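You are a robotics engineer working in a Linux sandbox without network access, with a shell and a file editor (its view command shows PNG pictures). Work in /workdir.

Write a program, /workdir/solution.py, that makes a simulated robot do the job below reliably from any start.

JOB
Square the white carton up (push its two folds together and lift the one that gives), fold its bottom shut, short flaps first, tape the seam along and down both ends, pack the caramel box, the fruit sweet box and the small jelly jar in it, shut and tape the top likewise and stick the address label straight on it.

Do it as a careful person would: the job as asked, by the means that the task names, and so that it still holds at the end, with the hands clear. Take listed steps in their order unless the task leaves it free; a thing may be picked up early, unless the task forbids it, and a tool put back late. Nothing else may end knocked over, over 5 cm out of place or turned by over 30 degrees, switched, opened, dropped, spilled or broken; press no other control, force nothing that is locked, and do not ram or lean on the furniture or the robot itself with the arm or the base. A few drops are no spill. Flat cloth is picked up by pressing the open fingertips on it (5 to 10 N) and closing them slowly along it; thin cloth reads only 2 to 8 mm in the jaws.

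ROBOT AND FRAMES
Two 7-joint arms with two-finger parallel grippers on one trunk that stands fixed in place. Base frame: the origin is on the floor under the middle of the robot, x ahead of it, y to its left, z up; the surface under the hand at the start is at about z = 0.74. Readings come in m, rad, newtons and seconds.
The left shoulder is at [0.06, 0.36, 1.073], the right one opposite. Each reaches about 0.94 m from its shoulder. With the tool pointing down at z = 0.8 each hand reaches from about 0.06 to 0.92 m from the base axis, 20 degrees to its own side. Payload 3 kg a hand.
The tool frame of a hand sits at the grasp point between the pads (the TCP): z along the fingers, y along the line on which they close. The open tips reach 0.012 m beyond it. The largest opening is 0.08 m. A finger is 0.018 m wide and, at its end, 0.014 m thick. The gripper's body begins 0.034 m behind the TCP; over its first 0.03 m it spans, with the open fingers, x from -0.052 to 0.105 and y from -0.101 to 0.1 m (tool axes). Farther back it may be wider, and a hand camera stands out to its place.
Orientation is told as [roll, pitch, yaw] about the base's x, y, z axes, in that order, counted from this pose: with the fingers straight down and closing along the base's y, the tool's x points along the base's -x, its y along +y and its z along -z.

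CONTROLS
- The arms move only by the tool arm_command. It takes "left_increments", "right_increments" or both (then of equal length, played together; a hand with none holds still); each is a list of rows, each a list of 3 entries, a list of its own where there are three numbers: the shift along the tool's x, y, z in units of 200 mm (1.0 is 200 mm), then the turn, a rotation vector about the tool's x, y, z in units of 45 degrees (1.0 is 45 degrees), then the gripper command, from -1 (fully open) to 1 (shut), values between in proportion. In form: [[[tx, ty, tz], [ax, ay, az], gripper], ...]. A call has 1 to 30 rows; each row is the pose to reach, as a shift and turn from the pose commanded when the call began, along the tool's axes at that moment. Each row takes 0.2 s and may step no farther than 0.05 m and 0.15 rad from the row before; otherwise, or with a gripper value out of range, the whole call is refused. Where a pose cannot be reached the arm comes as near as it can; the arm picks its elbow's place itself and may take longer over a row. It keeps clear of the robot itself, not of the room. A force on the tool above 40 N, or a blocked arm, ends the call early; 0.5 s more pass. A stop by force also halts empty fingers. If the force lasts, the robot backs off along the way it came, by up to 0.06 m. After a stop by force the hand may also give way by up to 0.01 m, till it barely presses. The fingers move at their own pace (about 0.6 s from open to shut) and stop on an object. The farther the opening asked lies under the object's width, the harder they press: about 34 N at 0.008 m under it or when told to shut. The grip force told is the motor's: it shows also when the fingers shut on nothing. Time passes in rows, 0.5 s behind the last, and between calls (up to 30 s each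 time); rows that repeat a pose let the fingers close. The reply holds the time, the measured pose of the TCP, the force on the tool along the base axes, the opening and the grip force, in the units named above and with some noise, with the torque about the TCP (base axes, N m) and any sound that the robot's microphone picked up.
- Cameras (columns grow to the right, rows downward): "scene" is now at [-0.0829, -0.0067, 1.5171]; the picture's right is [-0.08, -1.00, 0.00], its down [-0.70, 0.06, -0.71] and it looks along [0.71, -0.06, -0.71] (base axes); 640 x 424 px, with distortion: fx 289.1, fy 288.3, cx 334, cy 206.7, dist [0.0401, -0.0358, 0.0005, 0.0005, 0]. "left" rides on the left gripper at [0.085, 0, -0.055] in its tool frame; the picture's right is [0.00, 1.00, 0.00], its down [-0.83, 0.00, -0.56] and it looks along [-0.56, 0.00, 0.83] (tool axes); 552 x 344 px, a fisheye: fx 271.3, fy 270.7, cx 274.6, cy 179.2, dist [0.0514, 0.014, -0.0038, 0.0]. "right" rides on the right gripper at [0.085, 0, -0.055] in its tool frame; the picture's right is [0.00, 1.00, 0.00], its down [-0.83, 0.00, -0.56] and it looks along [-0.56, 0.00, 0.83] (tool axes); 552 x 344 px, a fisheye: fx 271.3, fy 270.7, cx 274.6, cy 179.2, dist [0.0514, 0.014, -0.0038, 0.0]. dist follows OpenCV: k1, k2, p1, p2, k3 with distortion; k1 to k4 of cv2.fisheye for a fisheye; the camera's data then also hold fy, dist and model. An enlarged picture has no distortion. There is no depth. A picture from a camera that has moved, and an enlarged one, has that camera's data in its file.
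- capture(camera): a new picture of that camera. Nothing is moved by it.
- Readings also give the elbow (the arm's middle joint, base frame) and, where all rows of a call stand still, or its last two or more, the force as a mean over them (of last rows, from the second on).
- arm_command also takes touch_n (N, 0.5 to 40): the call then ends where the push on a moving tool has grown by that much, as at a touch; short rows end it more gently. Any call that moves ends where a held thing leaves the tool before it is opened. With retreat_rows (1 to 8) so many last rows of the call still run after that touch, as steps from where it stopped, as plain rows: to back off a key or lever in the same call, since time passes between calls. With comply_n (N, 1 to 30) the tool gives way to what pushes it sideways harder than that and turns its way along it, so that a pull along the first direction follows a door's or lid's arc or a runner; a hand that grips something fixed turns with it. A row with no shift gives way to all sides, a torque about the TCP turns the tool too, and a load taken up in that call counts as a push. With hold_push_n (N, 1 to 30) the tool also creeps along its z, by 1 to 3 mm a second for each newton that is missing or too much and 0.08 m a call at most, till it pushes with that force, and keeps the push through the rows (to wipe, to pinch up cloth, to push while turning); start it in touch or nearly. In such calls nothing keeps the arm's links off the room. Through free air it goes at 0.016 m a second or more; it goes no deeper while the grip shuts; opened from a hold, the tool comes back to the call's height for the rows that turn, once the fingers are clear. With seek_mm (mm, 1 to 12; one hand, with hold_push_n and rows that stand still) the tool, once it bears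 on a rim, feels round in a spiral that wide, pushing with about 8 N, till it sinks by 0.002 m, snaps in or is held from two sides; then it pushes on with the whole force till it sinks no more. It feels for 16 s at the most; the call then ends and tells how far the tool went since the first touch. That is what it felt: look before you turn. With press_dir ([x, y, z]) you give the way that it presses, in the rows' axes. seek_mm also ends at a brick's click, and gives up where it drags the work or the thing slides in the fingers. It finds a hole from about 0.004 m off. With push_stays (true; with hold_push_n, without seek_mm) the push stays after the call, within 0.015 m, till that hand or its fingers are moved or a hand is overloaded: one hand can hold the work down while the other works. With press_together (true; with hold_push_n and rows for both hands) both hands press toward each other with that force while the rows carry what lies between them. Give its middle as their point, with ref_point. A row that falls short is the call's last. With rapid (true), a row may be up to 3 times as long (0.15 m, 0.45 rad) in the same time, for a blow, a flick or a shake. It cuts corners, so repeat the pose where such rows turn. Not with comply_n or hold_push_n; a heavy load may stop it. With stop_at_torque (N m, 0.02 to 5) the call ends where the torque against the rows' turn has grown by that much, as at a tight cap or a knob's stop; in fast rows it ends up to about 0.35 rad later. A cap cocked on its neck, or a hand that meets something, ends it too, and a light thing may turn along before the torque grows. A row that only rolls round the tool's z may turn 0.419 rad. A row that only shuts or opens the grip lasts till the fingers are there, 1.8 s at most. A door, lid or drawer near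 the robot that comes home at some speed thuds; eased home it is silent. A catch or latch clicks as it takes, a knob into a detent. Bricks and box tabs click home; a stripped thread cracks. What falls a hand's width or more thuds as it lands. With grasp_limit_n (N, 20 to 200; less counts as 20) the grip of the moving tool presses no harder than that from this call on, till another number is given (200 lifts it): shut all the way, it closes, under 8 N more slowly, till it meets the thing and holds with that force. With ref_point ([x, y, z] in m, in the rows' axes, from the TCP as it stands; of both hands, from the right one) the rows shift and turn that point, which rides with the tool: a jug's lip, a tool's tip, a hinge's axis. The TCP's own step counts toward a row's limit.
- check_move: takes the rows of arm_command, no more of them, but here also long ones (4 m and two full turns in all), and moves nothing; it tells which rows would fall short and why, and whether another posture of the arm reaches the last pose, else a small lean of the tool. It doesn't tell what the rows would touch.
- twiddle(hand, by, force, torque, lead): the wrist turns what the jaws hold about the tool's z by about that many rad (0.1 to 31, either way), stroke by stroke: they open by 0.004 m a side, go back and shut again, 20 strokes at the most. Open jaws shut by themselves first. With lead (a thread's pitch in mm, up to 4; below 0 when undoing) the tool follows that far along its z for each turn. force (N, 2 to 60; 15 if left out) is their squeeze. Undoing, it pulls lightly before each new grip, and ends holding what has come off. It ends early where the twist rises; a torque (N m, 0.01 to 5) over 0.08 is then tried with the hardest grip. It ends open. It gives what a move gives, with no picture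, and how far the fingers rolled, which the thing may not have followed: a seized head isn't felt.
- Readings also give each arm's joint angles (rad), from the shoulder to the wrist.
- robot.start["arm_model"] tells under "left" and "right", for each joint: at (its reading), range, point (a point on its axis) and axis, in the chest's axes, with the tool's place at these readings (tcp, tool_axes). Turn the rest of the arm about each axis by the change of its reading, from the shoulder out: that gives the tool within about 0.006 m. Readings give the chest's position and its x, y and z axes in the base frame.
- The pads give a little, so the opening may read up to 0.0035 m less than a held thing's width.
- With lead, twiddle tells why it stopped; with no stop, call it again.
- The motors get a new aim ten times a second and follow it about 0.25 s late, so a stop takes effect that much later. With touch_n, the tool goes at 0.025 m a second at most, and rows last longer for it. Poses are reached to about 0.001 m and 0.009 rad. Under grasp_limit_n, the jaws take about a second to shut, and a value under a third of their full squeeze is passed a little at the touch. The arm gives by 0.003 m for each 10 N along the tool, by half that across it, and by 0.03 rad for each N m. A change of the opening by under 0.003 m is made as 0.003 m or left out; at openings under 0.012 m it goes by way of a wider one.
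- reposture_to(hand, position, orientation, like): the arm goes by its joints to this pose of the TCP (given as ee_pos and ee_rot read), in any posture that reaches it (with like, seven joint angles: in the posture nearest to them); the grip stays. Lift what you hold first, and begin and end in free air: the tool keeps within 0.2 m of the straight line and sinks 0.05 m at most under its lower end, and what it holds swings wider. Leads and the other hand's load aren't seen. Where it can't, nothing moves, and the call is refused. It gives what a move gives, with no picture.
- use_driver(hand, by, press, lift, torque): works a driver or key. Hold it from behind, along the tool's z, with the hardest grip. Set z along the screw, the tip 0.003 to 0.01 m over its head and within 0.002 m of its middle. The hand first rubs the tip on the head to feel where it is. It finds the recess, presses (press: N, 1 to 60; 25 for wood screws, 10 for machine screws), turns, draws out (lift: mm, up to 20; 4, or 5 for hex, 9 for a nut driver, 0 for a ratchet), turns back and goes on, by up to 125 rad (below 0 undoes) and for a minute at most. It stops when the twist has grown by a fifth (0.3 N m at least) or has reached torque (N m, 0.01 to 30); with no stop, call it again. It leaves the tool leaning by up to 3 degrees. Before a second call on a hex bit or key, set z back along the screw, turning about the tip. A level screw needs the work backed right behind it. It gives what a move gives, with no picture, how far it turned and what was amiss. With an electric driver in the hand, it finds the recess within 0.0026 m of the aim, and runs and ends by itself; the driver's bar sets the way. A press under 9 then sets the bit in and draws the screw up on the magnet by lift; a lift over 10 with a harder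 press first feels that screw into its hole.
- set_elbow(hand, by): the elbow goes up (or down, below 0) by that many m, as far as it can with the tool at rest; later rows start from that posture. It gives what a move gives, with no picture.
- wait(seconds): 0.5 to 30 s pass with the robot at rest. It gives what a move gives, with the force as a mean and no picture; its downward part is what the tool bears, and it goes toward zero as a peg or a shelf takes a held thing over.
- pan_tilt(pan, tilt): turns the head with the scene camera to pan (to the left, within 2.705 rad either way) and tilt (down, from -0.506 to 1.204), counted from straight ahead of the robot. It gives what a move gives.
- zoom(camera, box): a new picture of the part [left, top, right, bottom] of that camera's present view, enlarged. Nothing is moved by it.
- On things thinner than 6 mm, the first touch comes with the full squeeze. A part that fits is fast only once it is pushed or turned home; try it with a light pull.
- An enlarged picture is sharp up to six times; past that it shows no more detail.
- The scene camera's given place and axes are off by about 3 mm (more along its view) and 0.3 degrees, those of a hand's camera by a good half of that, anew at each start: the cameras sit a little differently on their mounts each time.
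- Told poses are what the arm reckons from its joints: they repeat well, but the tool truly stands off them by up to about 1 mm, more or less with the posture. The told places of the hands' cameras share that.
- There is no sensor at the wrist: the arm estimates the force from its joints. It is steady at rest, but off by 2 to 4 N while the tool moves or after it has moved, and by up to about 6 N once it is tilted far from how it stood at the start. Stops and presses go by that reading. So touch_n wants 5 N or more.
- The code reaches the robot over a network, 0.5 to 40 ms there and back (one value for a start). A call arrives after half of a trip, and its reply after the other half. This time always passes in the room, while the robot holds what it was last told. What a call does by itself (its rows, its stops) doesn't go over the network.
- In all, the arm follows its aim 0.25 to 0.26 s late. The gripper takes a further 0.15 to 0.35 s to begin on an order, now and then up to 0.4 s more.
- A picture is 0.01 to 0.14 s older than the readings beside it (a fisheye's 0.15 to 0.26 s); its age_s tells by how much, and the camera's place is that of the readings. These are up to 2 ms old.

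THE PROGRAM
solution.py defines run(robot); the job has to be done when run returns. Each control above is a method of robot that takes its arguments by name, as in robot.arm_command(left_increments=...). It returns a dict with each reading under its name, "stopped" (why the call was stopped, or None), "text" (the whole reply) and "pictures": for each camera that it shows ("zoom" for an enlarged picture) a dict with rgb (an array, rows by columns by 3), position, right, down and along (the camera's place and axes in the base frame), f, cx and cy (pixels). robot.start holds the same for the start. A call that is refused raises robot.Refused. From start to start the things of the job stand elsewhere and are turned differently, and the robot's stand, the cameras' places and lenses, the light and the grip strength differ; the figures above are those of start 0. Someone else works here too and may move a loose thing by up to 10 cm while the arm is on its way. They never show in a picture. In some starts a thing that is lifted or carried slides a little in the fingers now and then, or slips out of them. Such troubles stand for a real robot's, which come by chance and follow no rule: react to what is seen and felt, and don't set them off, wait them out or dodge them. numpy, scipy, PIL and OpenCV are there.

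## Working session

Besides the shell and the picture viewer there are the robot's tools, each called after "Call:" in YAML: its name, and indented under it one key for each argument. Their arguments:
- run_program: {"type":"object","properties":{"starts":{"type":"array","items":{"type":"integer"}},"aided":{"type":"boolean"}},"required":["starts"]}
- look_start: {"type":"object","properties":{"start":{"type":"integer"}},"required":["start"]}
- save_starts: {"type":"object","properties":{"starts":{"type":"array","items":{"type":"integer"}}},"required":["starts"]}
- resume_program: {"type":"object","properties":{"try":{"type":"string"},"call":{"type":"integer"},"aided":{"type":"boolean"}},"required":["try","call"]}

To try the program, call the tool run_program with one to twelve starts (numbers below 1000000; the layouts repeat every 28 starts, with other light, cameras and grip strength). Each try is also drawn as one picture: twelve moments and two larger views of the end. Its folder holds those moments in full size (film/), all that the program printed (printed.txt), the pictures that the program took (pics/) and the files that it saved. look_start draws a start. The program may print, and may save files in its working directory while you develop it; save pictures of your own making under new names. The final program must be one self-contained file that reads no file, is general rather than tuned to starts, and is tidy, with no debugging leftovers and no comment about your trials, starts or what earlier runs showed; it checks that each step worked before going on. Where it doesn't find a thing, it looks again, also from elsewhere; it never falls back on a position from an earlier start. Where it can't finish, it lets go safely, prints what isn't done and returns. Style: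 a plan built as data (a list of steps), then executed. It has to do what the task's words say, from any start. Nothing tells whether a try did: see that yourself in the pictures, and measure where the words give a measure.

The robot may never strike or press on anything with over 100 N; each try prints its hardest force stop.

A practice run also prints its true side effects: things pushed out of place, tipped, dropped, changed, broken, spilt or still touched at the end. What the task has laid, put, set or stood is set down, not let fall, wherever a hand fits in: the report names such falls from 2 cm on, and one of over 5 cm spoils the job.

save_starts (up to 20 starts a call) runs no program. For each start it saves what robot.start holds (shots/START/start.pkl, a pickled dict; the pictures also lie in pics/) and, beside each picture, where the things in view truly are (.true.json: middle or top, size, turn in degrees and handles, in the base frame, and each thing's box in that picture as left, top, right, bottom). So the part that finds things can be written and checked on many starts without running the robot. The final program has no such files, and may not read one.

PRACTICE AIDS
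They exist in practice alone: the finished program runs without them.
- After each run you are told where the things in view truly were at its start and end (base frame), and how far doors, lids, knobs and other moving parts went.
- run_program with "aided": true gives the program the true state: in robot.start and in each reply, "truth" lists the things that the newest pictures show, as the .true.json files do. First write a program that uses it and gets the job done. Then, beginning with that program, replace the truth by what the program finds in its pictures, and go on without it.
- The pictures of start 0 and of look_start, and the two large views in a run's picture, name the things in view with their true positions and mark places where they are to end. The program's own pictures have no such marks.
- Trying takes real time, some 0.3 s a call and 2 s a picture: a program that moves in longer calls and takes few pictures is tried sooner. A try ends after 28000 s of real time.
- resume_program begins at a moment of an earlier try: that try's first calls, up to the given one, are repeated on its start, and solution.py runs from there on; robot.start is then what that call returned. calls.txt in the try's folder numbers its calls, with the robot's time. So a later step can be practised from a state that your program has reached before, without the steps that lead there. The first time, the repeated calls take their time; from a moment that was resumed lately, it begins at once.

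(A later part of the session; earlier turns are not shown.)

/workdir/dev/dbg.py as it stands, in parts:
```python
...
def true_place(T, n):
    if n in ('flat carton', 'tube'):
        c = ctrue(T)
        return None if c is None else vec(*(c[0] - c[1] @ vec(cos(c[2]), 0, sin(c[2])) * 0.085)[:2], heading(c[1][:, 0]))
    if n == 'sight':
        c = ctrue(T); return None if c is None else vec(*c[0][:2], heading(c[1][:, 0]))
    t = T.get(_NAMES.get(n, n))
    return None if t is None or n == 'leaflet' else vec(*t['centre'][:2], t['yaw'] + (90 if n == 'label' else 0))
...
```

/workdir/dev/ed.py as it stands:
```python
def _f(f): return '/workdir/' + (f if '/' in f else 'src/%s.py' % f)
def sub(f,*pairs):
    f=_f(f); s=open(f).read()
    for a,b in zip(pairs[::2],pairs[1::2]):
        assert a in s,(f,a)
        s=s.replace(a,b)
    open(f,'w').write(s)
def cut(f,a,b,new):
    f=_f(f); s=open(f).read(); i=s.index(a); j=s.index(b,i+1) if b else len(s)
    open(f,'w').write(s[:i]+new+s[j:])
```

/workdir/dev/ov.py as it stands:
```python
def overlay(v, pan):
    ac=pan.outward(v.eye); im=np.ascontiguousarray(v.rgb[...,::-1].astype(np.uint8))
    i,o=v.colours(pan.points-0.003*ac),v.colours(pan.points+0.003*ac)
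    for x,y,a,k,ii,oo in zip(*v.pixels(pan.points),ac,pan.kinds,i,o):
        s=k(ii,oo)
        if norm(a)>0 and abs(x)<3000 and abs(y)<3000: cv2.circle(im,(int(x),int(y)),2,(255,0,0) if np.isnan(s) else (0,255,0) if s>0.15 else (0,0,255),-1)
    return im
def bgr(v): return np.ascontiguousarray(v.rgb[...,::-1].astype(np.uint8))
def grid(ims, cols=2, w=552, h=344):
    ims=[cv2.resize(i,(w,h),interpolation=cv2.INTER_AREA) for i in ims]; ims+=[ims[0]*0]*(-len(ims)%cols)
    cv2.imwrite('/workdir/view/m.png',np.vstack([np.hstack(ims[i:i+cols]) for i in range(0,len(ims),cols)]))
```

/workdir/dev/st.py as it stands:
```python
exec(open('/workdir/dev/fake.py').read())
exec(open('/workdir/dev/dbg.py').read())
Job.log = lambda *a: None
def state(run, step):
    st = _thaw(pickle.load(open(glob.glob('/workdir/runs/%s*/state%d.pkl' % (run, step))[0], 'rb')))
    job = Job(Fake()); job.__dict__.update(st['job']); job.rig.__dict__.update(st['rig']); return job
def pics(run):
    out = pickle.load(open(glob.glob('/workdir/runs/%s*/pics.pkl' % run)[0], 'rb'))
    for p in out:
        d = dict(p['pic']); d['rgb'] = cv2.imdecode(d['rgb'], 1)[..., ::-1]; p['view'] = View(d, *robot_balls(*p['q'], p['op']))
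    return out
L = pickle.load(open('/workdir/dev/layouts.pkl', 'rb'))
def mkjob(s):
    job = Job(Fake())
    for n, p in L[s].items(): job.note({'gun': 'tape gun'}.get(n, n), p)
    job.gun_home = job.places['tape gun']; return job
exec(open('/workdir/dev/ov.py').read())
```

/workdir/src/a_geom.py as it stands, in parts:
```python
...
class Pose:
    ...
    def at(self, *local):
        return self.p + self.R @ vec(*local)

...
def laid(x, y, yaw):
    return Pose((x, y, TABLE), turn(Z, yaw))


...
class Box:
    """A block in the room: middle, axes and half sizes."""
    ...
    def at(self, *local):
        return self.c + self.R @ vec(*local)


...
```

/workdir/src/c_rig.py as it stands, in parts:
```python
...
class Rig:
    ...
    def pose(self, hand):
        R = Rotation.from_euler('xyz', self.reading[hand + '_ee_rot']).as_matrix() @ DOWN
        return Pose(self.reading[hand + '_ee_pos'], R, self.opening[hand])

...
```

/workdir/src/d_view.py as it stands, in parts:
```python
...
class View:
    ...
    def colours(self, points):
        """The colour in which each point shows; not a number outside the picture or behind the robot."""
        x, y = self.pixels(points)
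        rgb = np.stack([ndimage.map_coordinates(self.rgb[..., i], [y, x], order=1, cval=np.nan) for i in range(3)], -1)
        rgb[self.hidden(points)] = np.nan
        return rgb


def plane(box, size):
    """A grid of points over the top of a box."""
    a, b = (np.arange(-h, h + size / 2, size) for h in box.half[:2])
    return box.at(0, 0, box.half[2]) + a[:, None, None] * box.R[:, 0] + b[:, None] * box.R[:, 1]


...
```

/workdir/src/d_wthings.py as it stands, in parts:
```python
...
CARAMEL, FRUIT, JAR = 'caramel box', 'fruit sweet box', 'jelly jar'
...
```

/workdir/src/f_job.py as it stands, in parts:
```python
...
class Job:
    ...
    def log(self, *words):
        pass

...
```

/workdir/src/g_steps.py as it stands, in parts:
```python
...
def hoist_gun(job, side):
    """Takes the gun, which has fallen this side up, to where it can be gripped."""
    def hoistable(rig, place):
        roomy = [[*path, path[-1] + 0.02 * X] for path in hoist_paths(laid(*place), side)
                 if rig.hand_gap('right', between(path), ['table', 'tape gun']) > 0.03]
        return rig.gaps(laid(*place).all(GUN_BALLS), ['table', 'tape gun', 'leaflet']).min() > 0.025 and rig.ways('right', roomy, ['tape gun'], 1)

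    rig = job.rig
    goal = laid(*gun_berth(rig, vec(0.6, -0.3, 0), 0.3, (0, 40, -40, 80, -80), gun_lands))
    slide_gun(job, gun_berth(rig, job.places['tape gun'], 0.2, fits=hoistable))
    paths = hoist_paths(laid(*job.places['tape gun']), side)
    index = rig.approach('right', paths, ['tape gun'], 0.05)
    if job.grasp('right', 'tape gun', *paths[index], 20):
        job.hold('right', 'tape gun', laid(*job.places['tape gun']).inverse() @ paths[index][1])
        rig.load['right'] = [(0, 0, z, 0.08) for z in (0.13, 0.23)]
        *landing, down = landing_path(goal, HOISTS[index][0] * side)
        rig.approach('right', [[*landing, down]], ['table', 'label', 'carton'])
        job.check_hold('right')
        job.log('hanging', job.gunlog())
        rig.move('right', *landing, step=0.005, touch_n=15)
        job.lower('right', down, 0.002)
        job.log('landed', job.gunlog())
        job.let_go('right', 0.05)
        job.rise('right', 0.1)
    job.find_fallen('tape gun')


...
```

Call:
run_program:
  starts: [40,52,53,54,55,56,59,64,57,58,60,61]
  aided: true

```text
start 40: the program ran to its end; ended at 213 s after 109 calls; force stops 0; side effects: gift gun is still touched; picture: runs/087_start40/film.png
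truly, at the start (base frame, m): white carton middle [0.652, 0.291, 0.742], turned -78.0 degrees; caramel box middle [0.473, 0.517, 0.757], turned 18.0 degrees; white carton inside top [0.606, 0.281, 0.828], turned -78.0 degrees; fruit sweet box middle [0.606, 0.634, 0.755], turned -84.0 degrees; small jelly jar middle [0.766, 0.535, 0.769], turned -62.0 degrees; address label middle [0.68, -0.219, 0.815], turned -78.0 degrees; white carton left bottom flap middle [0.555, 0.306, 0.749], turned to 0.0 degrees (shut 90.0, open 0.0); white carton front bottom flap middle [0.558, 0.271, 0.742], turned to 0.0 degrees (shut 90.0, open 0.0); white carton back bottom flap middle [0.594, 0.105, 0.752], turned to 0.0 degrees (shut 90.0, open 0.0); white carton left wall middle [0.645, 0.325, 0.749], turned to 2.0 degrees (shut 90.0, open 0.0); white carton right bottom flap middle [0.605, 0.071, 0.745], turned to -0.0 degrees (shut 90.0, open 0.0); white carton back wall middle [0.688, 0.125, 0.752], turned to 178.0 degrees (shut 90.0, open 0.0); white carton left top flap middle [0.735, 0.345, 0.749], turned to 0.0 degrees (shut 90.0, open 0.0)
truly, at the end (base frame, m): caramel box middle [0.42, 0.813, 0.757], turned 12.0 degrees; white carton inside top [0.597, 0.359, 0.828], turned -77.0 degrees; fruit sweet box middle [0.606, 0.634, 0.755], turned -84.0 degrees; small jelly jar middle [0.703, 0.873, 0.769], turned -50.0 degrees; address label middle [0.68, -0.219, 0.815], turned -78.0 degrees; red tape gun middle [0.518, -0.001, 1.021], turned -180.0 degrees; white carton right bottom flap middle [0.599, 0.149, 0.745], turned to -0.0 degrees (shut 90.0, open 0.0)
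truly, parts that move: white carton left bottom flap turns from 90 (shut) to 0 (open) degrees: 0 at the start, 0 to 0 on the way, 0 at the end; white carton front bottom flap turns from 90 (shut) to 0 (open) degrees: 0 at the start, 0 to 0 on the way, 0 at the end; white carton back bottom flap turns from 90 (shut) to 0 (open) degrees: 0 at the start, 0 to 0 on the way, 0 at the end; white carton left wall turns from 90 (shut) to 0 (open) degrees: 2 at the start, 2 to 2 on the way, 2 at the end; white carton right bottom flap turns from 90 (shut) to 0 (open) degrees: -0 at the start, -0 to -0 on the way, -0 at the end; white carton back wall turns from 90 (shut) to 0 (open) degrees: 178 at the start, 178 to 178 on the way, 178 at the end; white carton left top flap turns from 90 (shut) to 0 (open) degrees: 0 at the start, 0 to 0 on the way, 0 at the end; white carton front top flap turns from 90 (shut) to 0 (open) degrees: 0 at the start, 0 to 0 on the way, 0 at the end
ERROR ob.log('hanging', job.gunlog())
                       ~~~~~~~~~~^^
  File "solution.py", line 2307, in _gunlog
    out = 'rol %s w=%.1f' % ((1000 * (job.carton.pose.inverse().at(*g.at(*GUN_ROLLER)))).round(0), 1000 * rig.width('right'))
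                                      ^^^^^^^^^^^^^^^
AttributeError: 'NoneType' object has no attribute 'pose'

start 52: the program ran to its end; ended at 753 s after 399 calls; force stops 0; side effects: none; picture: runs/087_start52/film.png
truly, at the start (base frame, m): white carton middle [0.676, -0.129, 0.742], turned -102.0 degrees; caramel box middle [0.65, 0.202, 0.757], turned 103.0 degrees; white carton inside top [0.63, -0.119, 0.828], turned -102.0 degrees; fruit sweet box middle [0.656, 0.066, 0.755], turned -148.0 degrees; small jelly jar middle [0.912, 0.112, 0.769], turned 172.0 degrees; address label middle [0.489, -0.605, 0.815], turned -102.0 degrees; white carton back wall middle [0.64, -0.295, 0.752], turned to 178.0 degrees (shut 90.0, open 0.0); white carton right bottom flap middle [0.542, -0.31, 0.745], turned to -0.0 degrees (shut 90.0, open 0.0); white carton back bottom flap middle [0.545, -0.274, 0.752], turned to 0.0 degrees (shut 90.0, open 0.0); red tape gun middle [0.628, -0.502, 0.769], turned -12.0 degrees; white carton back top flap middle [0.734, -0.316, 0.752], turned to 0.0 degrees (shut 90.0, open 0.0); label feeder middle [0.515, -0.611, 0.777], turned -102.0 degrees; white carton front bottom flap middle [0.582, -0.109, 0.742], turned to 0.0 degrees (shut 90.0, open 0.0); white carton left bottom flap middle [0.593, -0.075, 0.749], turned to 0.0 degrees (shut 90.0, open 0.0); white carton left wall middle [0.684, -0.095, 0.749], turned to 2.0 degrees (shut 90.0, open 0.0); white carton front top flap middle [0.77, -0.15, 0.742], turned to 0.0 degrees (shut 90.0, open 0.0)
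truly, at the end (base frame, m): white carton middle [0.712, 0.108, 0.795], turned -57.0 degrees; caramel box middle [0.682, 0.444, 0.757], turned 168.0 degrees; white carton inside top [0.639, 0.061, 0.748], turned -57.0 degrees; fruit sweet box middle [0.707, 0.338, 0.755], turned 168.0 degrees; small jelly jar middle [0.893, 0.396, 0.769], turned -141.0 degrees; address label middle [0.489, -0.605, 0.815], turned -102.0 degrees; label feeder middle [0.515, -0.611, 0.777], turned -102.0 degrees
truly, parts that move: white carton back wall turns from 90 (shut) to 0 (open) degrees: 178 at the start, 45 to 178 on the way, 90.4 at the end; white carton right bottom flap turns from 90 (shut) to 0 (open) degrees: -0 at the start, -0 to 153.2 on the way, 94.3 at the end; white carton back bottom flap turns from 90 (shut) to 0 (open) degrees: 0 at the start, -2.7 to 90.6 on the way, 90.5 at the end; white carton back top flap turns from 90 (shut) to 0 (open) degrees: 0 at the start, 0 to 2.4 on the way, 1.2 at the end; white carton front bottom flap turns from 90 (shut) to 0 (open) degrees: 0 at the start, 0 to 90.6 on the way, 90.5 at the end; white carton left bottom flap turns from 90 (shut) to 0 (open) degrees: 0 at the start, 0 to 158.5 on the way, 95.1 at the end; white carton left wall turns from 90 (shut) to 0 (open) degrees: 2 at the start, 2 to 135 on the way, 89.6 at the end; white carton front top flap turns from 90 (shut) to 0 (open) degrees: 0 at the start, -0.7 to 0.8 on the way, 0.1 at the end
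FAILED 16 #315 the caramel box is not to be seen ['take', 'reach_for', 'search']
FAILED 16 #356 the caramel box does not stay where it is ['take', 'reach_for']
FAILED 16 #395 the caramel box is not to be seen ['take', 'reach_for', 'search']
GAVE UP
END #399 real 1016

start 53: the program ran to its end; ended at 1082 s after 510 calls; force stops 0; side effects: none; picture: runs/087_start53/film.png
truly, at the start (base frame, m): caramel box middle [0.528, 0.506, 0.757], turned -60.0 degrees; white carton inside top [0.595, 0.147, 0.828], turned -83.0 degrees; fruit sweet box middle [0.626, 0.457, 0.755], turned 102.0 degrees; small jelly jar middle [0.58, 0.313, 0.769], turned -85.0 degrees; address label middle [0.675, -0.4, 0.815], turned -71.0 degrees; white carton back bottom flap middle [0.566, -0.027, 0.752], turned to 0.0 degrees (shut 90.0, open 0.0); white carton right bottom flap middle [0.574, -0.062, 0.745], turned to -0.0 degrees (shut 90.0, open 0.0); white carton left bottom flap middle [0.546, 0.177, 0.749], turned to 0.0 degrees (shut 90.0, open 0.0); white carton left wall middle [0.637, 0.188, 0.749], turned to 2.0 degrees (shut 90.0, open 0.0); white carton front bottom flap middle [0.546, 0.142, 0.742], turned to 0.0 degrees (shut 90.0, open 0.0); white carton back wall middle [0.661, -0.016, 0.752], turned to 178.0 degrees (shut 90.0, open 0.0); white carton left top flap middle [0.729, 0.198, 0.749], turned to 0.0 degrees (shut 90.0, open 0.0); white carton front top flap middle [0.737, 0.164, 0.742], turned to 0.0 degrees (shut 90.0, open 0.0)
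truly, at the end (base frame, m): white carton middle [0.672, 0.162, 0.795], turned -50.0 degrees; white carton inside top [0.606, 0.105, 0.748], turned -50.0 degrees; small jelly jar middle [0.576, 0.058, 0.774], turned 165.0 degrees; address label middle [0.636, 0.129, 0.85], turned 40.0 degrees
truly, parts that move: white carton back bottom flap turns from 90 (shut) to 0 (open) degrees: 0 at the start, -2.8 to 90.6 on the way, 90 at the end; white carton right bottom flap turns from 90 (shut) to 0 (open) degrees: -0 at the start, -0 to 159.8 on the way, 89.7 at the end; white carton left bottom flap turns from 90 (shut) to 0 (open) degrees: 0 at the start, 0 to 154.9 on the way, 89.7 at the end; white carton left wall turns from 90 (shut) to 0 (open) degrees: 2 at the start, 2 to 135 on the way, 88.6 at the end; white carton front bottom flap turns from 90 (shut) to 0 (open) degrees: 0 at the start, 0 to 90.5 on the way, 90 at the end; white carton back wall turns from 90 (shut) to 0 (open) degrees: 178 at the start, 45 to 178 on the way, 91.4 at the end; white carton left top flap turns from 90 (shut) to 0 (open) degrees: 0 at the start, 0 to 152.7 on the way, 93.3 at the end; white carton front top flap turns from 90 (shut) to 0 (open) degrees: 0 at the start, -0.1 to 90.4 on the way, 90.4 at the end
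END #510 real 1615

start 54: the program ran to its end; ended at 1331 s after 638 calls; force stops 0; side effects: none; picture: runs/087_start54/film.png
truly, at the start (base frame, m): white carton middle [0.692, 0.181, 0.742], turned -78.0 degrees; caramel box middle [0.519, 0.415, 0.757], turned -163.0 degrees; white carton inside top [0.646, 0.171, 0.828], turned -78.0 degrees; fruit sweet box middle [0.821, 0.492, 0.755], turned 20.0 degrees; small jelly jar middle [0.844, 0.395, 0.769], turned -72.0 degrees; address label middle [0.722, -0.329, 0.815], turned -78.0 degrees; white carton back bottom flap middle [0.634, -0.006, 0.752], turned to 0.0 degrees (shut 90.0, open 0.0); white carton back wall middle [0.728, 0.015, 0.752], turned to 178.0 degrees (shut 90.0, open 0.0); white carton left bottom flap middle [0.594, 0.195, 0.749], turned to 0.0 degrees (shut 90.0, open 0.0); red tape gun middle [0.805, -0.178, 0.769], turned 12.0 degrees; white carton front bottom flap middle [0.598, 0.16, 0.742], turned to 0.0 degrees (shut 90.0, open 0.0); label feeder middle [0.748, -0.324, 0.777], turned -78.0 degrees; white carton left wall middle [0.684, 0.215, 0.749], turned to 2.0 degrees (shut 90.0, open 0.0); white carton back top flap middle [0.822, 0.036, 0.752], turned to 0.0 degrees (shut 90.0, open 0.0); white carton left top flap middle [0.774, 0.235, 0.749], turned to 0.0 degrees (shut 90.0, open 0.0); white carton front top flap middle [0.786, 0.202, 0.742], turned to 0.0 degrees (shut 90.0, open 0.0)
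truly, at the end (base frame, m): white carton middle [0.69, 0.196, 0.795], turned -53.0 degrees; white carton inside top [0.621, 0.143, 0.748], turned -53.0 degrees; address label middle [0.655, 0.168, 0.85], turned -143.0 degrees
truly, parts that move: white carton back bottom flap turns from 90 (shut) to 0 (open) degrees: 0 at the start, -2.8 to 90.5 on the way, 90 at the end; white carton back wall turns from 90 (shut) to 0 (open) degrees: 178 at the start, 45 to 178 on the way, 89.9 at the end; white carton left bottom flap turns from 90 (shut) to 0 (open) degrees: 0 at the start, 0 to 159.8 on the way, 89.7 at the end; white carton front bottom flap turns from 90 (shut) to 0 (open) degrees: 0 at the start, 0 to 90.5 on the way, 90 at the end; white carton left wall turns from 90 (shut) to 0 (open) degrees: 2 at the start, 2 to 135 on the way, 90.1 at the end; white carton back top flap turns from 90 (shut) to 0 (open) degrees: 0 at the start, 0 to 90.6 on the way, 90.5 at the end; white carton left top flap turns from 90 (shut) to 0 (open) degrees: 0 at the start, 0 to 158.9 on the way, 97 at the end; white carton front top flap turns from 90 (shut) to 0 (open) degrees: 0 at the start, 0 to 90.6 on the way, 90.6 at the end
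FAILED 11 #224 the tape gun is caught ['roll']
END #638 real 1919

start 55: the program ran to its end; ended at 200 s after 128 calls; force stops 0; side effects: none; picture: runs/087_start55/film.png
truly, at the start (base frame, m): white carton middle [0.688, 0.115, 0.742], turned -84.0 degrees; caramel box middle [0.682, 0.344, 0.757], turned 35.0 degrees; white carton inside top [0.641, 0.11, 0.828], turned -84.0 degrees; fruit sweet box middle [0.816, 0.421, 0.755], turned -140.0 degrees; small jelly jar middle [0.811, 0.294, 0.769], turned 107.0 degrees; address label middle [0.633, -0.445, 0.815], turned -75.0 degrees; white carton back bottom flap middle [0.611, -0.064, 0.752], turned to 0.0 degrees (shut 90.0, open 0.0); white carton back wall middle [0.706, -0.053, 0.752], turned to 178.0 degrees (shut 90.0, open 0.0); red tape gun middle [0.749, -0.25, 0.769], turned -11.0 degrees; white carton back top flap middle [0.802, -0.043, 0.752], turned to 0.0 degrees (shut 90.0, open 0.0); white carton front bottom flap middle [0.592, 0.105, 0.742], turned to 0.0 degrees (shut 90.0, open 0.0); white carton left bottom flap middle [0.592, 0.14, 0.749], turned to 0.0 degrees (shut 90.0, open 0.0); label feeder middle [0.658, -0.438, 0.777], turned -75.0 degrees; white carton left wall middle [0.684, 0.15, 0.749], turned to 2.0 degrees (shut 90.0, open 0.0); white carton front top flap middle [0.783, 0.126, 0.742], turned to 0.0 degrees (shut 90.0, open 0.0); white carton left top flap middle [0.776, 0.161, 0.749], turned to 0.0 degrees (shut 90.0, open 0.0)
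truly, at the end (base frame, m): white carton middle [0.688, 0.115, 0.742], turned -84.0 degrees; caramel box middle [0.67, 0.598, 0.757], turned 4.0 degrees; white carton inside top [0.641, 0.11, 0.828], turned -84.0 degrees; fruit sweet box middle [0.816, 0.421, 0.755], turned -140.0 degrees; small jelly jar middle [0.842, 0.647, 0.769], turned 134.0 degrees; address label middle [0.633, -0.445, 0.815], turned -75.0 degrees
truly, parts that move: white carton back bottom flap turns from 90 (shut) to 0 (open) degrees: 0 at the start, 0 to 0 on the way, 0 at the end; white carton back wall turns from 90 (shut) to 0 (open) degrees: 178 at the start, 178 to 178 on the way, 178 at the end; white carton back top flap turns from 90 (shut) to 0 (open) degrees: 0 at the start, 0 to 0 on the way, 0 at the end; white carton front bottom flap turns from 90 (shut) to 0 (open) degrees: 0 at the start, 0 to 0 on the way, 0 at the end; white carton left bottom flap turns from 90 (shut) to 0 (open) degrees: 0 at the start, 0 to 0 on the way, 0 at the end; white carton left wall turns from 90 (shut) to 0 (open) degrees: 2 at the start, 2 to 2 on the way, 2 at the end; white carton front top flap turns from 90 (shut) to 0 (open) degrees: 0 at the start, 0 to 0 on the way, 0 at the end; white carton left top flap turns from 90 (shut) to 0 (open) degrees: 0 at the start, 0 to 0 on the way, 0 at the end
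FAILED 2 #55 the caramel box does not stay where it is ['shift_goods', 'take', 'reach_for']
FAILED 2 #87 the caramel box does not stay where it is ['shift_goods', 'take', 'reach_for']
FAILED 2 #112 the left arm was stopped on its way ['shift_goods', 'put', 'approach']
GAVE UP
END #128 real 425

start 56: the program ran to its end; ended at 657 s after 334 calls; force stops 0; side effects: none; picture: runs/087_start56/film.png
truly, at the start (base frame, m): white carton middle [0.647, 0.029, 0.742], turned -77.0 degrees; caramel box middle [0.575, 0.294, 0.757], turned -132.0 degrees; white carton inside top [0.601, 0.019, 0.828], turned -77.0 degrees; fruit sweet box middle [0.681, 0.315, 0.755], turned -108.0 degrees; small jelly jar middle [0.833, 0.338, 0.769], turned -159.0 degrees; address label middle [0.706, -0.486, 0.815], turned -97.0 degrees; white carton back wall middle [0.684, -0.136, 0.752], turned to 178.0 degrees (shut 90.0, open 0.0); white carton back bottom flap middle [0.59, -0.157, 0.752], turned to 0.0 degrees (shut 90.0, open 0.0); white carton back top flap middle [0.778, -0.115, 0.752], turned to 0.0 degrees (shut 90.0, open 0.0); red tape gun middle [0.697, -0.328, 0.769], turned 4.0 degrees; white carton front bottom flap middle [0.553, 0.008, 0.742], turned to 0.0 degrees (shut 90.0, open 0.0); white carton left wall middle [0.639, 0.064, 0.749], turned to 2.0 degrees (shut 90.0, open 0.0); white carton left bottom flap middle [0.549, 0.043, 0.749], turned to 0.0 degrees (shut 90.0, open 0.0); white carton front top flap middle [0.741, 0.051, 0.742], turned to 0.0 degrees (shut 90.0, open 0.0); white carton left top flap middle [0.729, 0.084, 0.749], turned to 0.0 degrees (shut 90.0, open 0.0)
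truly, at the end (base frame, m): white carton middle [0.658, 0.096, 0.795], turned -58.0 degrees; caramel box middle [0.539, 0.604, 0.757], turned -179.0 degrees; white carton inside top [0.585, 0.05, 0.748], turned -58.0 degrees; fruit sweet box middle [0.588, 0.507, 0.755], turned 1.0 degrees; small jelly jar middle [0.833, 0.338, 0.769], turned -159.0 degrees; address label middle [0.706, -0.486, 0.815], turned -97.0 degrees
truly, parts that move: white carton back wall turns from 90 (shut) to 0 (open) degrees: 178 at the start, 45 to 178 on the way, 90.8 at the end; white carton back bottom flap turns from 90 (shut) to 0 (open) degrees: 0 at the start, -2.8 to 90.5 on the way, 90.4 at the end; white carton back top flap turns from 90 (shut) to 0 (open) degrees: 0 at the start, 0 to 1 on the way, 0.9 at the end; white carton front bottom flap turns from 90 (shut) to 0 (open) degrees: 0 at the start, 0 to 90.4 on the way, 90.3 at the end; white carton left wall turns from 90 (shut) to 0 (open) degrees: 2 at the start, 2 to 135 on the way, 89.2 at the end; white carton left bottom flap turns from 90 (shut) to 0 (open) degrees: 0 at the start, 0 to 151.3 on the way, 92.3 at the end; white carton front top flap turns from 90 (shut) to 0 (open) degrees: 0 at the start, -0.1 to 0.6 on the way, -0.1 at the end; white carton left top flap turns from 90 (shut) to 0 (open) degrees: 0 at the start, 0 to 0.5 on the way, 0.5 at the end
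FAILED 16 #282 the caramel box is not to be seen ['take', 'reach_for', 'search']
FAILED 16 #306 the caramel box is not to be seen ['take', 'reach_for', 'search']
FAILED 16 #330 the caramel box is not to be seen ['take', 'reach_for', 'search']
GAVE UP
END #334 real 949

start 59: the program ran to its end; ended at 1249 s after 593 calls; force stops 0; side effects: none; picture: runs/087_start59/film.png
truly, at the start (base frame, m): white carton middle [0.6, 0.179, 0.742], turned -81.0 degrees; caramel box middle [0.472, 0.465, 0.757], turned 175.0 degrees; white carton inside top [0.554, 0.171, 0.828], turned -81.0 degrees; fruit sweet box middle [0.702, 0.371, 0.755], turned -1.0 degrees; small jelly jar middle [0.695, 0.499, 0.769], turned 16.0 degrees; address label middle [0.601, -0.332, 0.815], turned -81.0 degrees; white carton back bottom flap middle [0.532, -0.004, 0.752], turned to 0.0 degrees (shut 90.0, open 0.0); white carton right bottom flap middle [0.541, -0.038, 0.745], turned to -0.0 degrees (shut 90.0, open 0.0); white carton back wall middle [0.627, 0.011, 0.752], turned to 178.0 degrees (shut 90.0, open 0.0); white carton front bottom flap middle [0.505, 0.164, 0.742], turned to 0.0 degrees (shut 90.0, open 0.0); white carton left bottom flap middle [0.503, 0.199, 0.749], turned to 0.0 degrees (shut 90.0, open 0.0); red tape gun middle [0.693, -0.186, 0.769], turned 9.0 degrees; white carton back top flap middle [0.722, 0.026, 0.752], turned to 0.0 degrees (shut 90.0, open 0.0); white carton left wall middle [0.595, 0.214, 0.749], turned to 2.0 degrees (shut 90.0, open 0.0); label feeder middle [0.627, -0.328, 0.777], turned -81.0 degrees; white carton left top flap middle [0.686, 0.228, 0.749], turned to 0.0 degrees (shut 90.0, open 0.0)
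truly, at the end (base frame, m): white carton middle [0.625, 0.206, 0.795], turned -60.0 degrees; white carton inside top [0.55, 0.163, 0.748], turned -60.0 degrees; address label middle [0.588, 0.181, 0.85], turned -150.0 degrees
truly, parts that move: white carton back bottom flap turns from 90 (shut) to 0 (open) degrees: 0 at the start, -2.8 to 90.5 on the way, 90 at the end; white carton right bottom flap turns from 90 (shut) to 0 (open) degrees: -0 at the start, -0 to 155.9 on the way, 89.7 at the end; white carton back wall turns from 90 (shut) to 0 (open) degrees: 178 at the start, 45 to 178 on the way, 90.8 at the end; white carton front bottom flap turns from 90 (shut) to 0 (open) degrees: 0 at the start, 0 to 90.5 on the way, 90 at the end; white carton left bottom flap turns from 90 (shut) to 0 (open) degrees: 0 at the start, 0 to 155.4 on the way, 89.7 at the end; white carton back top flap turns from 90 (shut) to 0 (open) degrees: 0 at the start, 0 to 90.5 on the way, 90.4 at the end; white carton left wall turns from 90 (shut) to 0 (open) degrees: 2 at the start, 2 to 135 on the way, 89.2 at the end; white carton left top flap turns from 90 (shut) to 0 (open) degrees: 0 at the start, 0 to 154.2 on the way, 94.1 at the end
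END #593 real 1771

start 64: the program ran to its end; ended at 1107 s after 537 calls; force stops 0; side effects: none; picture: runs/087_start64/film.png
truly, at the start (base frame, m): white carton middle [0.651, 0.08, 0.742], turned -92.0 degrees; caramel box middle [0.602, 0.398, 0.757], turned 100.0 degrees; white carton inside top [0.604, 0.081, 0.828], turned -92.0 degrees; fruit sweet box middle [0.679, 0.329, 0.755], turned -95.0 degrees; small jelly jar middle [0.774, 0.359, 0.769], turned -64.0 degrees; address label middle [0.555, -0.422, 0.815], turned -92.0 degrees; white carton back bottom flap middle [0.549, -0.087, 0.752], turned to 0.0 degrees (shut 90.0, open 0.0); white carton back wall middle [0.645, -0.09, 0.752], turned to 178.0 degrees (shut 90.0, open 0.0); white carton back top flap middle [0.742, -0.093, 0.752], turned to 0.0 degrees (shut 90.0, open 0.0); red tape gun middle [0.672, -0.296, 0.769], turned -2.0 degrees; white carton front bottom flap middle [0.554, 0.083, 0.742], turned to 0.0 degrees (shut 90.0, open 0.0); label feeder middle [0.581, -0.423, 0.777], turned -92.0 degrees; white carton left bottom flap middle [0.56, 0.118, 0.749], turned to 0.0 degrees (shut 90.0, open 0.0); white carton left wall middle [0.652, 0.115, 0.749], turned to 2.0 degrees (shut 90.0, open 0.0); white carton front top flap middle [0.747, 0.077, 0.742], turned to 0.0 degrees (shut 90.0, open 0.0); white carton left top flap middle [0.744, 0.112, 0.749], turned to 0.0 degrees (shut 90.0, open 0.0)
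truly, at the end (base frame, m): white carton middle [0.677, 0.14, 0.795], turned -58.0 degrees; white carton inside top [0.603, 0.094, 0.748], turned -58.0 degrees; address label middle [0.638, 0.113, 0.85], turned -148.0 degrees
truly, parts that move: white carton back bottom flap turns from 90 (shut) to 0 (open) degrees: 0 at the start, -2.8 to 90.5 on the way, 90 at the end; white carton back wall turns from 90 (shut) to 0 (open) degrees: 178 at the start, 45 to 178 on the way, 91.3 at the end; white carton back top flap turns from 90 (shut) to 0 (open) degrees: 0 at the start, -1.9 to 90.5 on the way, 90.4 at the end; white carton front bottom flap turns from 90 (shut) to 0 (open) degrees: 0 at the start, 0 to 90.5 on the way, 90 at the end; white carton left bottom flap turns from 90 (shut) to 0 (open) degrees: 0 at the start, 0 to 157.3 on the way, 89.7 at the end; white carton left wall turns from 90 (shut) to 0 (open) degrees: 2 at the start, 2 to 135 on the way, 88.7 at the end; white carton front top flap turns from 90 (shut) to 0 (open) degrees: 0 at the start, -0.4 to 90.5 on the way, 90.4 at the end; white carton left top flap turns from 90 (shut) to 0 (open) degrees: 0 at the start, 0 to 155.3 on the way, 94.9 at the end
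END #536 real 1649

start 57: the program ran to its end; ended at 1270 s after 620 calls; force stops 0; side effects: none; picture: runs/087_start57/film.png
truly, at the start (base frame, m): white carton middle [0.642, 0.184, 0.742], turned -78.0 degrees; caramel box middle [0.806, 0.354, 0.757], turned -178.0 degrees; white carton inside top [0.596, 0.174, 0.828], turned -78.0 degrees; fruit sweet box middle [0.692, 0.449, 0.755], turned 82.0 degrees; small jelly jar middle [0.497, 0.469, 0.769], turned 136.0 degrees; address label middle [0.671, -0.326, 0.815], turned -78.0 degrees; white carton back bottom flap middle [0.584, -0.002, 0.752], turned to 0.0 degrees (shut 90.0, open 0.0); white carton left bottom flap middle [0.544, 0.199, 0.749], turned to 0.0 degrees (shut 90.0, open 0.0); white carton front bottom flap middle [0.548, 0.164, 0.742], turned to 0.0 degrees (shut 90.0, open 0.0); white carton back wall middle [0.678, 0.018, 0.752], turned to 178.0 degrees (shut 90.0, open 0.0); white carton left wall middle [0.635, 0.218, 0.749], turned to 2.0 degrees (shut 90.0, open 0.0)
truly, at the end (base frame, m): white carton middle [0.636, 0.177, 0.795], turned -56.0 degrees; caramel box middle [0.61, 0.125, 0.763], turned -145.0 degrees; white carton inside top [0.564, 0.128, 0.748], turned -56.0 degrees; address label middle [0.6, 0.147, 0.85], turned -147.0 degrees
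truly, parts that move: white carton back bottom flap turns from 90 (shut) to 0 (open) degrees: 0 at the start, -2.8 to 90.5 on the way, 90 at the end; white carton left bottom flap turns from 90 (shut) to 0 (open) degrees: 0 at the start, 0 to 153.2 on the way, 89.7 at the end; white carton front bottom flap turns from 90 (shut) to 0 (open) degrees: 0 at the start, 0 to 90.5 on the way, 90 at the end; white carton back wall turns from 90 (shut) to 0 (open) degrees: 178 at the start, 45 to 178 on the way, 91 at the end; white carton left wall turns from 90 (shut) to 0 (open) degrees: 2 at the start, 2 to 135 on the way, 89 at the end; white carton left top flap turns from 90 (shut) to 0 (open) degrees: 0 at the start, 0 to 154.2 on the way, 94.1 at the end; white carton front top flap turns from 90 (shut) to 0 (open) degrees: 0 at the start, 0 to 90.5 on the way, 90.4 at the end; white carton back top flap turns from 90 (shut) to 0 (open) degrees: 0 at the start, 0 to 90.5 on the way, 90.4 at the end
END #620 real 1830

start 58: the program ran to its end; ended at 1309 s after 626 calls; force stops 0; side effects: none; picture: runs/087_start58/film.png
truly, at the start (base frame, m): white carton middle [0.657, 0.235, 0.742], turned -85.0 degrees; caramel box middle [0.496, 0.497, 0.757], turned 99.0 degrees; white carton inside top [0.61, 0.231, 0.828], turned -85.0 degrees; fruit sweet box middle [0.597, 0.531, 0.755], turned -155.0 degrees; small jelly jar middle [0.59, 0.412, 0.769], turned -170.0 degrees; address label middle [0.622, -0.275, 0.815], turned -85.0 degrees; white carton back bottom flap middle [0.576, 0.057, 0.752], turned to 0.0 degrees (shut 90.0, open 0.0); white carton right bottom flap middle [0.583, 0.023, 0.745], turned to -0.0 degrees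 (shut 90.0, open 0.0); white carton left bottom flap middle [0.562, 0.262, 0.749], turned to 0.0 degrees (shut 90.0, open 0.0); white carton front bottom flap middle [0.561, 0.227, 0.742], turned to 0.0 degrees (shut 90.0, open 0.0); white carton back wall middle [0.672, 0.066, 0.752], turned to 178.0 degrees (shut 90.0, open 0.0); white carton left wall middle [0.654, 0.27, 0.749], turned to 2.0 degrees (shut 90.0, open 0.0)
truly, at the end (base frame, m): white carton middle [0.629, 0.251, 0.795], turned -52.0 degrees; white carton inside top [0.561, 0.197, 0.748], turned -52.0 degrees; small jelly jar middle [0.528, 0.151, 0.774], turned 49.0 degrees; address label middle [0.592, 0.214, 0.85], turned -143.0 degrees
truly, parts that move: white carton back bottom flap turns from 90 (shut) to 0 (open) degrees: 0 at the start, -2.7 to 90.5 on the way, 90 at the end; white carton right bottom flap turns from 90 (shut) to 0 (open) degrees: -0 at the start, -0 to 151.3 on the way, 89.7 at the end; white carton left bottom flap turns from 90 (shut) to 0 (open) degrees: 0 at the start, 0 to 161.3 on the way, 89.7 at the end; white carton front bottom flap turns from 90 (shut) to 0 (open) degrees: 0 at the start, 0 to 90.4 on the way, 90 at the end; white carton back wall turns from 90 (shut) to 0 (open) degrees: 178 at the start, 45 to 178 on the way, 89.9 at the end; white carton left wall turns from 90 (shut) to 0 (open) degrees: 2 at the start, 2 to 135 on the way, 90.1 at the end; white carton left top flap turns from 90 (shut) to 0 (open) degrees: 0 at the start, 0 to 156.7 on the way, 95.5 at the end; white carton front top flap turns from 90 (shut) to 0 (open) degrees: 0 at the start, -0.1 to 90.6 on the way, 90.5 at the end
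END #625 real 1825

start 60: the program ran to its end; ended at 1166 s after 535 calls; force stops 0; side effects: none; picture: runs/087_start60/film.png
truly, at the start (base frame, m): caramel box middle [0.926, 0.448, 0.757], turned 114.0 degrees; white carton inside top [0.65, 0.185, 0.828], turned -82.0 degrees; fruit sweet box middle [0.786, 0.596, 0.755], turned 148.0 degrees; small jelly jar middle [0.636, 0.433, 0.769], turned 143.0 degrees; address label middle [0.729, -0.337, 0.815], turned -85.0 degrees; white carton back bottom flap middle [0.624, 0.01, 0.752], turned to 0.0 degrees (shut 90.0, open 0.0); white carton back wall middle [0.72, 0.023, 0.752], turned to 178.0 degrees (shut 90.0, open 0.0); label feeder middle [0.755, -0.335, 0.777], turned -85.0 degrees; white carton back top flap middle [0.815, 0.036, 0.752], turned to 0.0 degrees (shut 90.0, open 0.0); red tape gun middle [0.912, -0.125, 0.769], turned 1.0 degrees; white carton left bottom flap middle [0.601, 0.214, 0.749], turned to 0.0 degrees (shut 90.0, open 0.0); white carton front bottom flap middle [0.601, 0.179, 0.742], turned to 0.0 degrees (shut 90.0, open 0.0); white carton left wall middle [0.692, 0.226, 0.749], turned to 2.0 degrees (shut 90.0, open 0.0)
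truly, at the end (base frame, m): white carton middle [0.75, 0.159, 0.795], turned -55.0 degrees; caramel box middle [0.723, 0.107, 0.763], turned -144.0 degrees; white carton inside top [0.679, 0.109, 0.748], turned -55.0 degrees; address label middle [0.716, 0.126, 0.85], turned -145.0 degrees
truly, parts that move: white carton back bottom flap turns from 90 (shut) to 0 (open) degrees: 0 at the start, -2.9 to 90.4 on the way, 90 at the end; white carton back wall turns from 90 (shut) to 0 (open) degrees: 178 at the start, 45 to 178 on the way, 91.4 at the end; white carton back top flap turns from 90 (shut) to 0 (open) degrees: 0 at the start, 0 to 90.5 on the way, 90.4 at the end; white carton left bottom flap turns from 90 (shut) to 0 (open) degrees: 0 at the start, 0 to 155.8 on the way, 89.7 at the end; white carton front bottom flap turns from 90 (shut) to 0 (open) degrees: 0 at the start, 0 to 90.5 on the way, 90 at the end; white carton left wall turns from 90 (shut) to 0 (open) degrees: 2 at the start, 2 to 135 on the way, 88.6 at the end; white carton left top flap turns from 90 (shut) to 0 (open) degrees: 0 at the start, 0 to 156.5 on the way, 95.7 at the end; white carton front top flap turns from 90 (shut) to 0 (open) degrees: 0 at the start, -0.8 to 90.5 on the way, 90.5 at the end
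END #535 real 1804

start 61: the program ran to its end; ended at 1307 s after 623 calls; force stops 0; side effects: none; picture: runs/087_start61/film.png
truly, at the start (base frame, m): white carton middle [0.616, 0.287, 0.742], turned -60.0 degrees; caramel box middle [0.508, 0.521, 0.757], turned 114.0 degrees; white carton inside top [0.575, 0.264, 0.828], turned -60.0 degrees; fruit sweet box middle [0.628, 0.548, 0.755], turned -104.0 degrees; small jelly jar middle [0.747, 0.625, 0.769], turned 154.0 degrees; address label middle [0.729, -0.224, 0.815], turned -75.0 degrees; white carton back bottom flap middle [0.616, 0.092, 0.752], turned to 0.0 degrees (shut 90.0, open 0.0); white carton right bottom flap middle [0.637, 0.063, 0.745], turned to -0.0 degrees (shut 90.0, open 0.0); white carton front bottom flap middle [0.532, 0.239, 0.742], turned to 0.0 degrees (shut 90.0, open 0.0); white carton left bottom flap middle [0.518, 0.272, 0.749], turned to 0.0 degrees (shut 90.0, open 0.0); white carton back wall middle [0.7, 0.139, 0.752], turned to 178.0 degrees (shut 90.0, open 0.0); white carton left wall middle [0.599, 0.317, 0.749], turned to 2.0 degrees (shut 90.0, open 0.0); red tape gun middle [0.754, -0.044, 0.769], turned 13.0 degrees; white carton back top flap middle [0.784, 0.186, 0.752], turned to 0.0 degrees (shut 90.0, open 0.0); white carton front top flap middle [0.7, 0.334, 0.742], turned to 0.0 degrees (shut 90.0, open 0.0); white carton left top flap middle [0.679, 0.363, 0.749], turned to 0.0 degrees (shut 90.0, open 0.0)
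truly, at the end (base frame, m): white carton middle [0.692, 0.305, 0.795], turned -54.0 degrees; white carton inside top [0.621, 0.255, 0.748], turned -54.0 degrees; address label middle [0.657, 0.278, 0.85], turned 35.0 degrees
truly, parts that move: white carton back bottom flap turns from 90 (shut) to 0 (open) degrees: 0 at the start, -2.7 to 90.5 on the way, 90 at the end; white carton right bottom flap turns from 90 (shut) to 0 (open) degrees: -0 at the start, -0 to 153.2 on the way, 89.7 at the end; white carton front bottom flap turns from 90 (shut) to 0 (open) degrees: 0 at the start, 0 to 90.6 on the way, 90 at the end; white carton left bottom flap turns from 90 (shut) to 0 (open) degrees: 0 at the start, 0 to 160.5 on the way, 89.7 at the end; white carton back wall turns from 90 (shut) to 0 (open) degrees: 178 at the start, 45 to 178 on the way, 91 at the end; white carton left wall turns from 90 (shut) to 0 (open) degrees: 2 at the start, 2 to 135 on the way, 89 at the end; white carton back top flap turns from 90 (shut) to 0 (open) degrees: 0 at the start, 0 to 90.5 on the way, 90.4 at the end; white carton front top flap turns from 90 (shut) to 0 (open) degrees: 0 at the start, -0.5 to 90.5 on the way, 90.5 at the end
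FAILED 5 #107 the arms find no way there together ['approach_both']
FAILED 5 #112 the arms find no way there together ['approach_both']
END #623 real 1955
```

```bash
cd /workdir; python3 - <<'P'
exec(open('/workdir/dev/ed.py').read())
sub('g_steps',"job.log('hanging', job.gunlog())","job.log('hanging')","job.log('landed', job.gunlog())","job.log('landed')")
P
for s in 52 55 56; do echo == $s; grep "find caramel" runs/087_start$s/log.txt | head -6 | cut -c20-90; done; grep -A14 "== 3" runs/087_start40/log.txt | cut -c1-110
```

```text
== 52
[  0.656   0.201 102.756] 0.35 0.34 ERR 6,-1/-0.2
[  0.649   0.202 102.61 ] 0.98 1.00 ERR -1,-0/-0.4
[  0.649   0.202 102.436] 0.97 1.00 ERR -1,-0/-0.6
[  0.676   0.439 167.224] 0.38 0.28 ERR -6,-5/-0.8
[  0.687   0.441 167.976] 0.45 0.50 ERR 5,-3/-0.0
[  0.677   0.439 167.717] 0.30 0.47 ERR -5,-5/-0.3
== 55
[ 0.681  0.345 34.933] 0.54 0.47 ERR -1,1/-0.1
[ 0.682  0.348 34.715] 0.64 0.19 ERR -0,4/-0.3
[ 0.674  0.341 35.469] 0.54 0.50 ERR -8,-3/0.5
[ 0.684  0.349 34.483] 0.64 0.25 ERR 2,5/-0.5
[ 0.674  0.341 35.354] 0.53 0.50 ERR -8,-3/0.4
[ 0.682  0.348 35.024] 0.57 0.25 ERR 0,4/0.0
== 56
[ 0.566  0.293 49.151] 0.79 0.53 ERR -9,-1/1.2
[ 0.575  0.294 48.065] 0.98 1.00 ERR -0,0/0.1
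[0.534 0.6   0.774] 0.39 0.47 ERR -5,-4/-0.2
[0.53  0.596 0.678] 0.41 0.50 ERR -9,-8/-0.3
[ 0.543  0.6   -0.179] 0.33 0.59 ERR 4,-4/-1.2
[  0.54    0.109 122.033] 0.20 0.28 ERR 1,-495/-59.0
== 3 set the tape gun aside #38 t=95 real 286
  find flat carton [  0.648   0.293 -77.469] 0.71 0.88 ERR -4,2/0.4
  find flat carton [  0.636   0.363 -75.607] 0.70 0.88 ERR -6,9/0.4
  find flat carton [  0.639   0.372 -76.472] 0.71 0.89 ERR -4,9/0.3
  find tape gun [ 0.764 -0.067 12.647] 0.60 0.76 ERR 1,1/0.6
  !MOVED #70 red tape gun [ 0.764 -0.068  0.769] [0.749, -0.006, 0.769] 12.0 0
  find tape gun [ 0.75  -0.005 13.161] 0.61 0.77 ERR 1,1/0.2
  find tape gun [ 0.749 -0.004 12.789] 0.87 0.88 ERR 0,2/-0.2
#81 grasp 0.022 F [-0. 0. 1.] [ 0. -0. 0.] th=2.0 c=[0.662 0.287 0.747] yaw=-76.9 tilt=0.0
  !MOVED #82 red tape gun [ 0.748 -0.006  0.769] [0.743, -0.041, 0.77] 13.0 1
  STOP #82 stopped in row 11 (right hand): the held thing left the tool; the commanded pose is now the measure
  find tape gun [ 0.743 -0.041 13.351] 0.77 0.78 ERR 0,2/0.4
  find tape gun [ 0.742 -0.043 14.325] 0.58 0.92 ERR -1,-0/1.3
  !MOVED #95 red tape gun [ 0.743 -0.043  0.769] [0.725, -0.02, 0.769] 13.0 0
  find tape gun [ 0.723 -0.02  13.636] 0.57 0.92 ERR -1,1/0.6
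```

```bash
cd /workdir && export OMP_NUM_THREADS=1 && cat > /tmp/t7.py <<'P'
exec(open('/workdir/dev/st.py').read())
rows=[]
for run,tag in (('087_start52','pack the car'),('087_start55','set the goods'),('087_start56','pack the car')):
    P=[p for p in pics(run) if p['tag'].startswith(tag)]
    sel=[p for p in P if p['cam']=='left'][:2]+[p for p in P if p['cam']=='scene'][1:2]
    row=[]
    for p in sel:
        t=true_place(p['T'],CARAMEL); pose=laid(*t)
        g=plane(Box(pose.at(0,0,0.034),pose.R,(0.075,0.05,0)),0.0005)
        im=np.nan_to_num(p['view'].colours(g)).astype(np.uint8)[...,::-1].transpose(1,0,2)
        row.append(im)
    rows.append(np.hstack(row))
cv2.imwrite('view/m.png',np.vstack(rows))
P
python3 /tmp/t7.py
```

```text
(no output)
```

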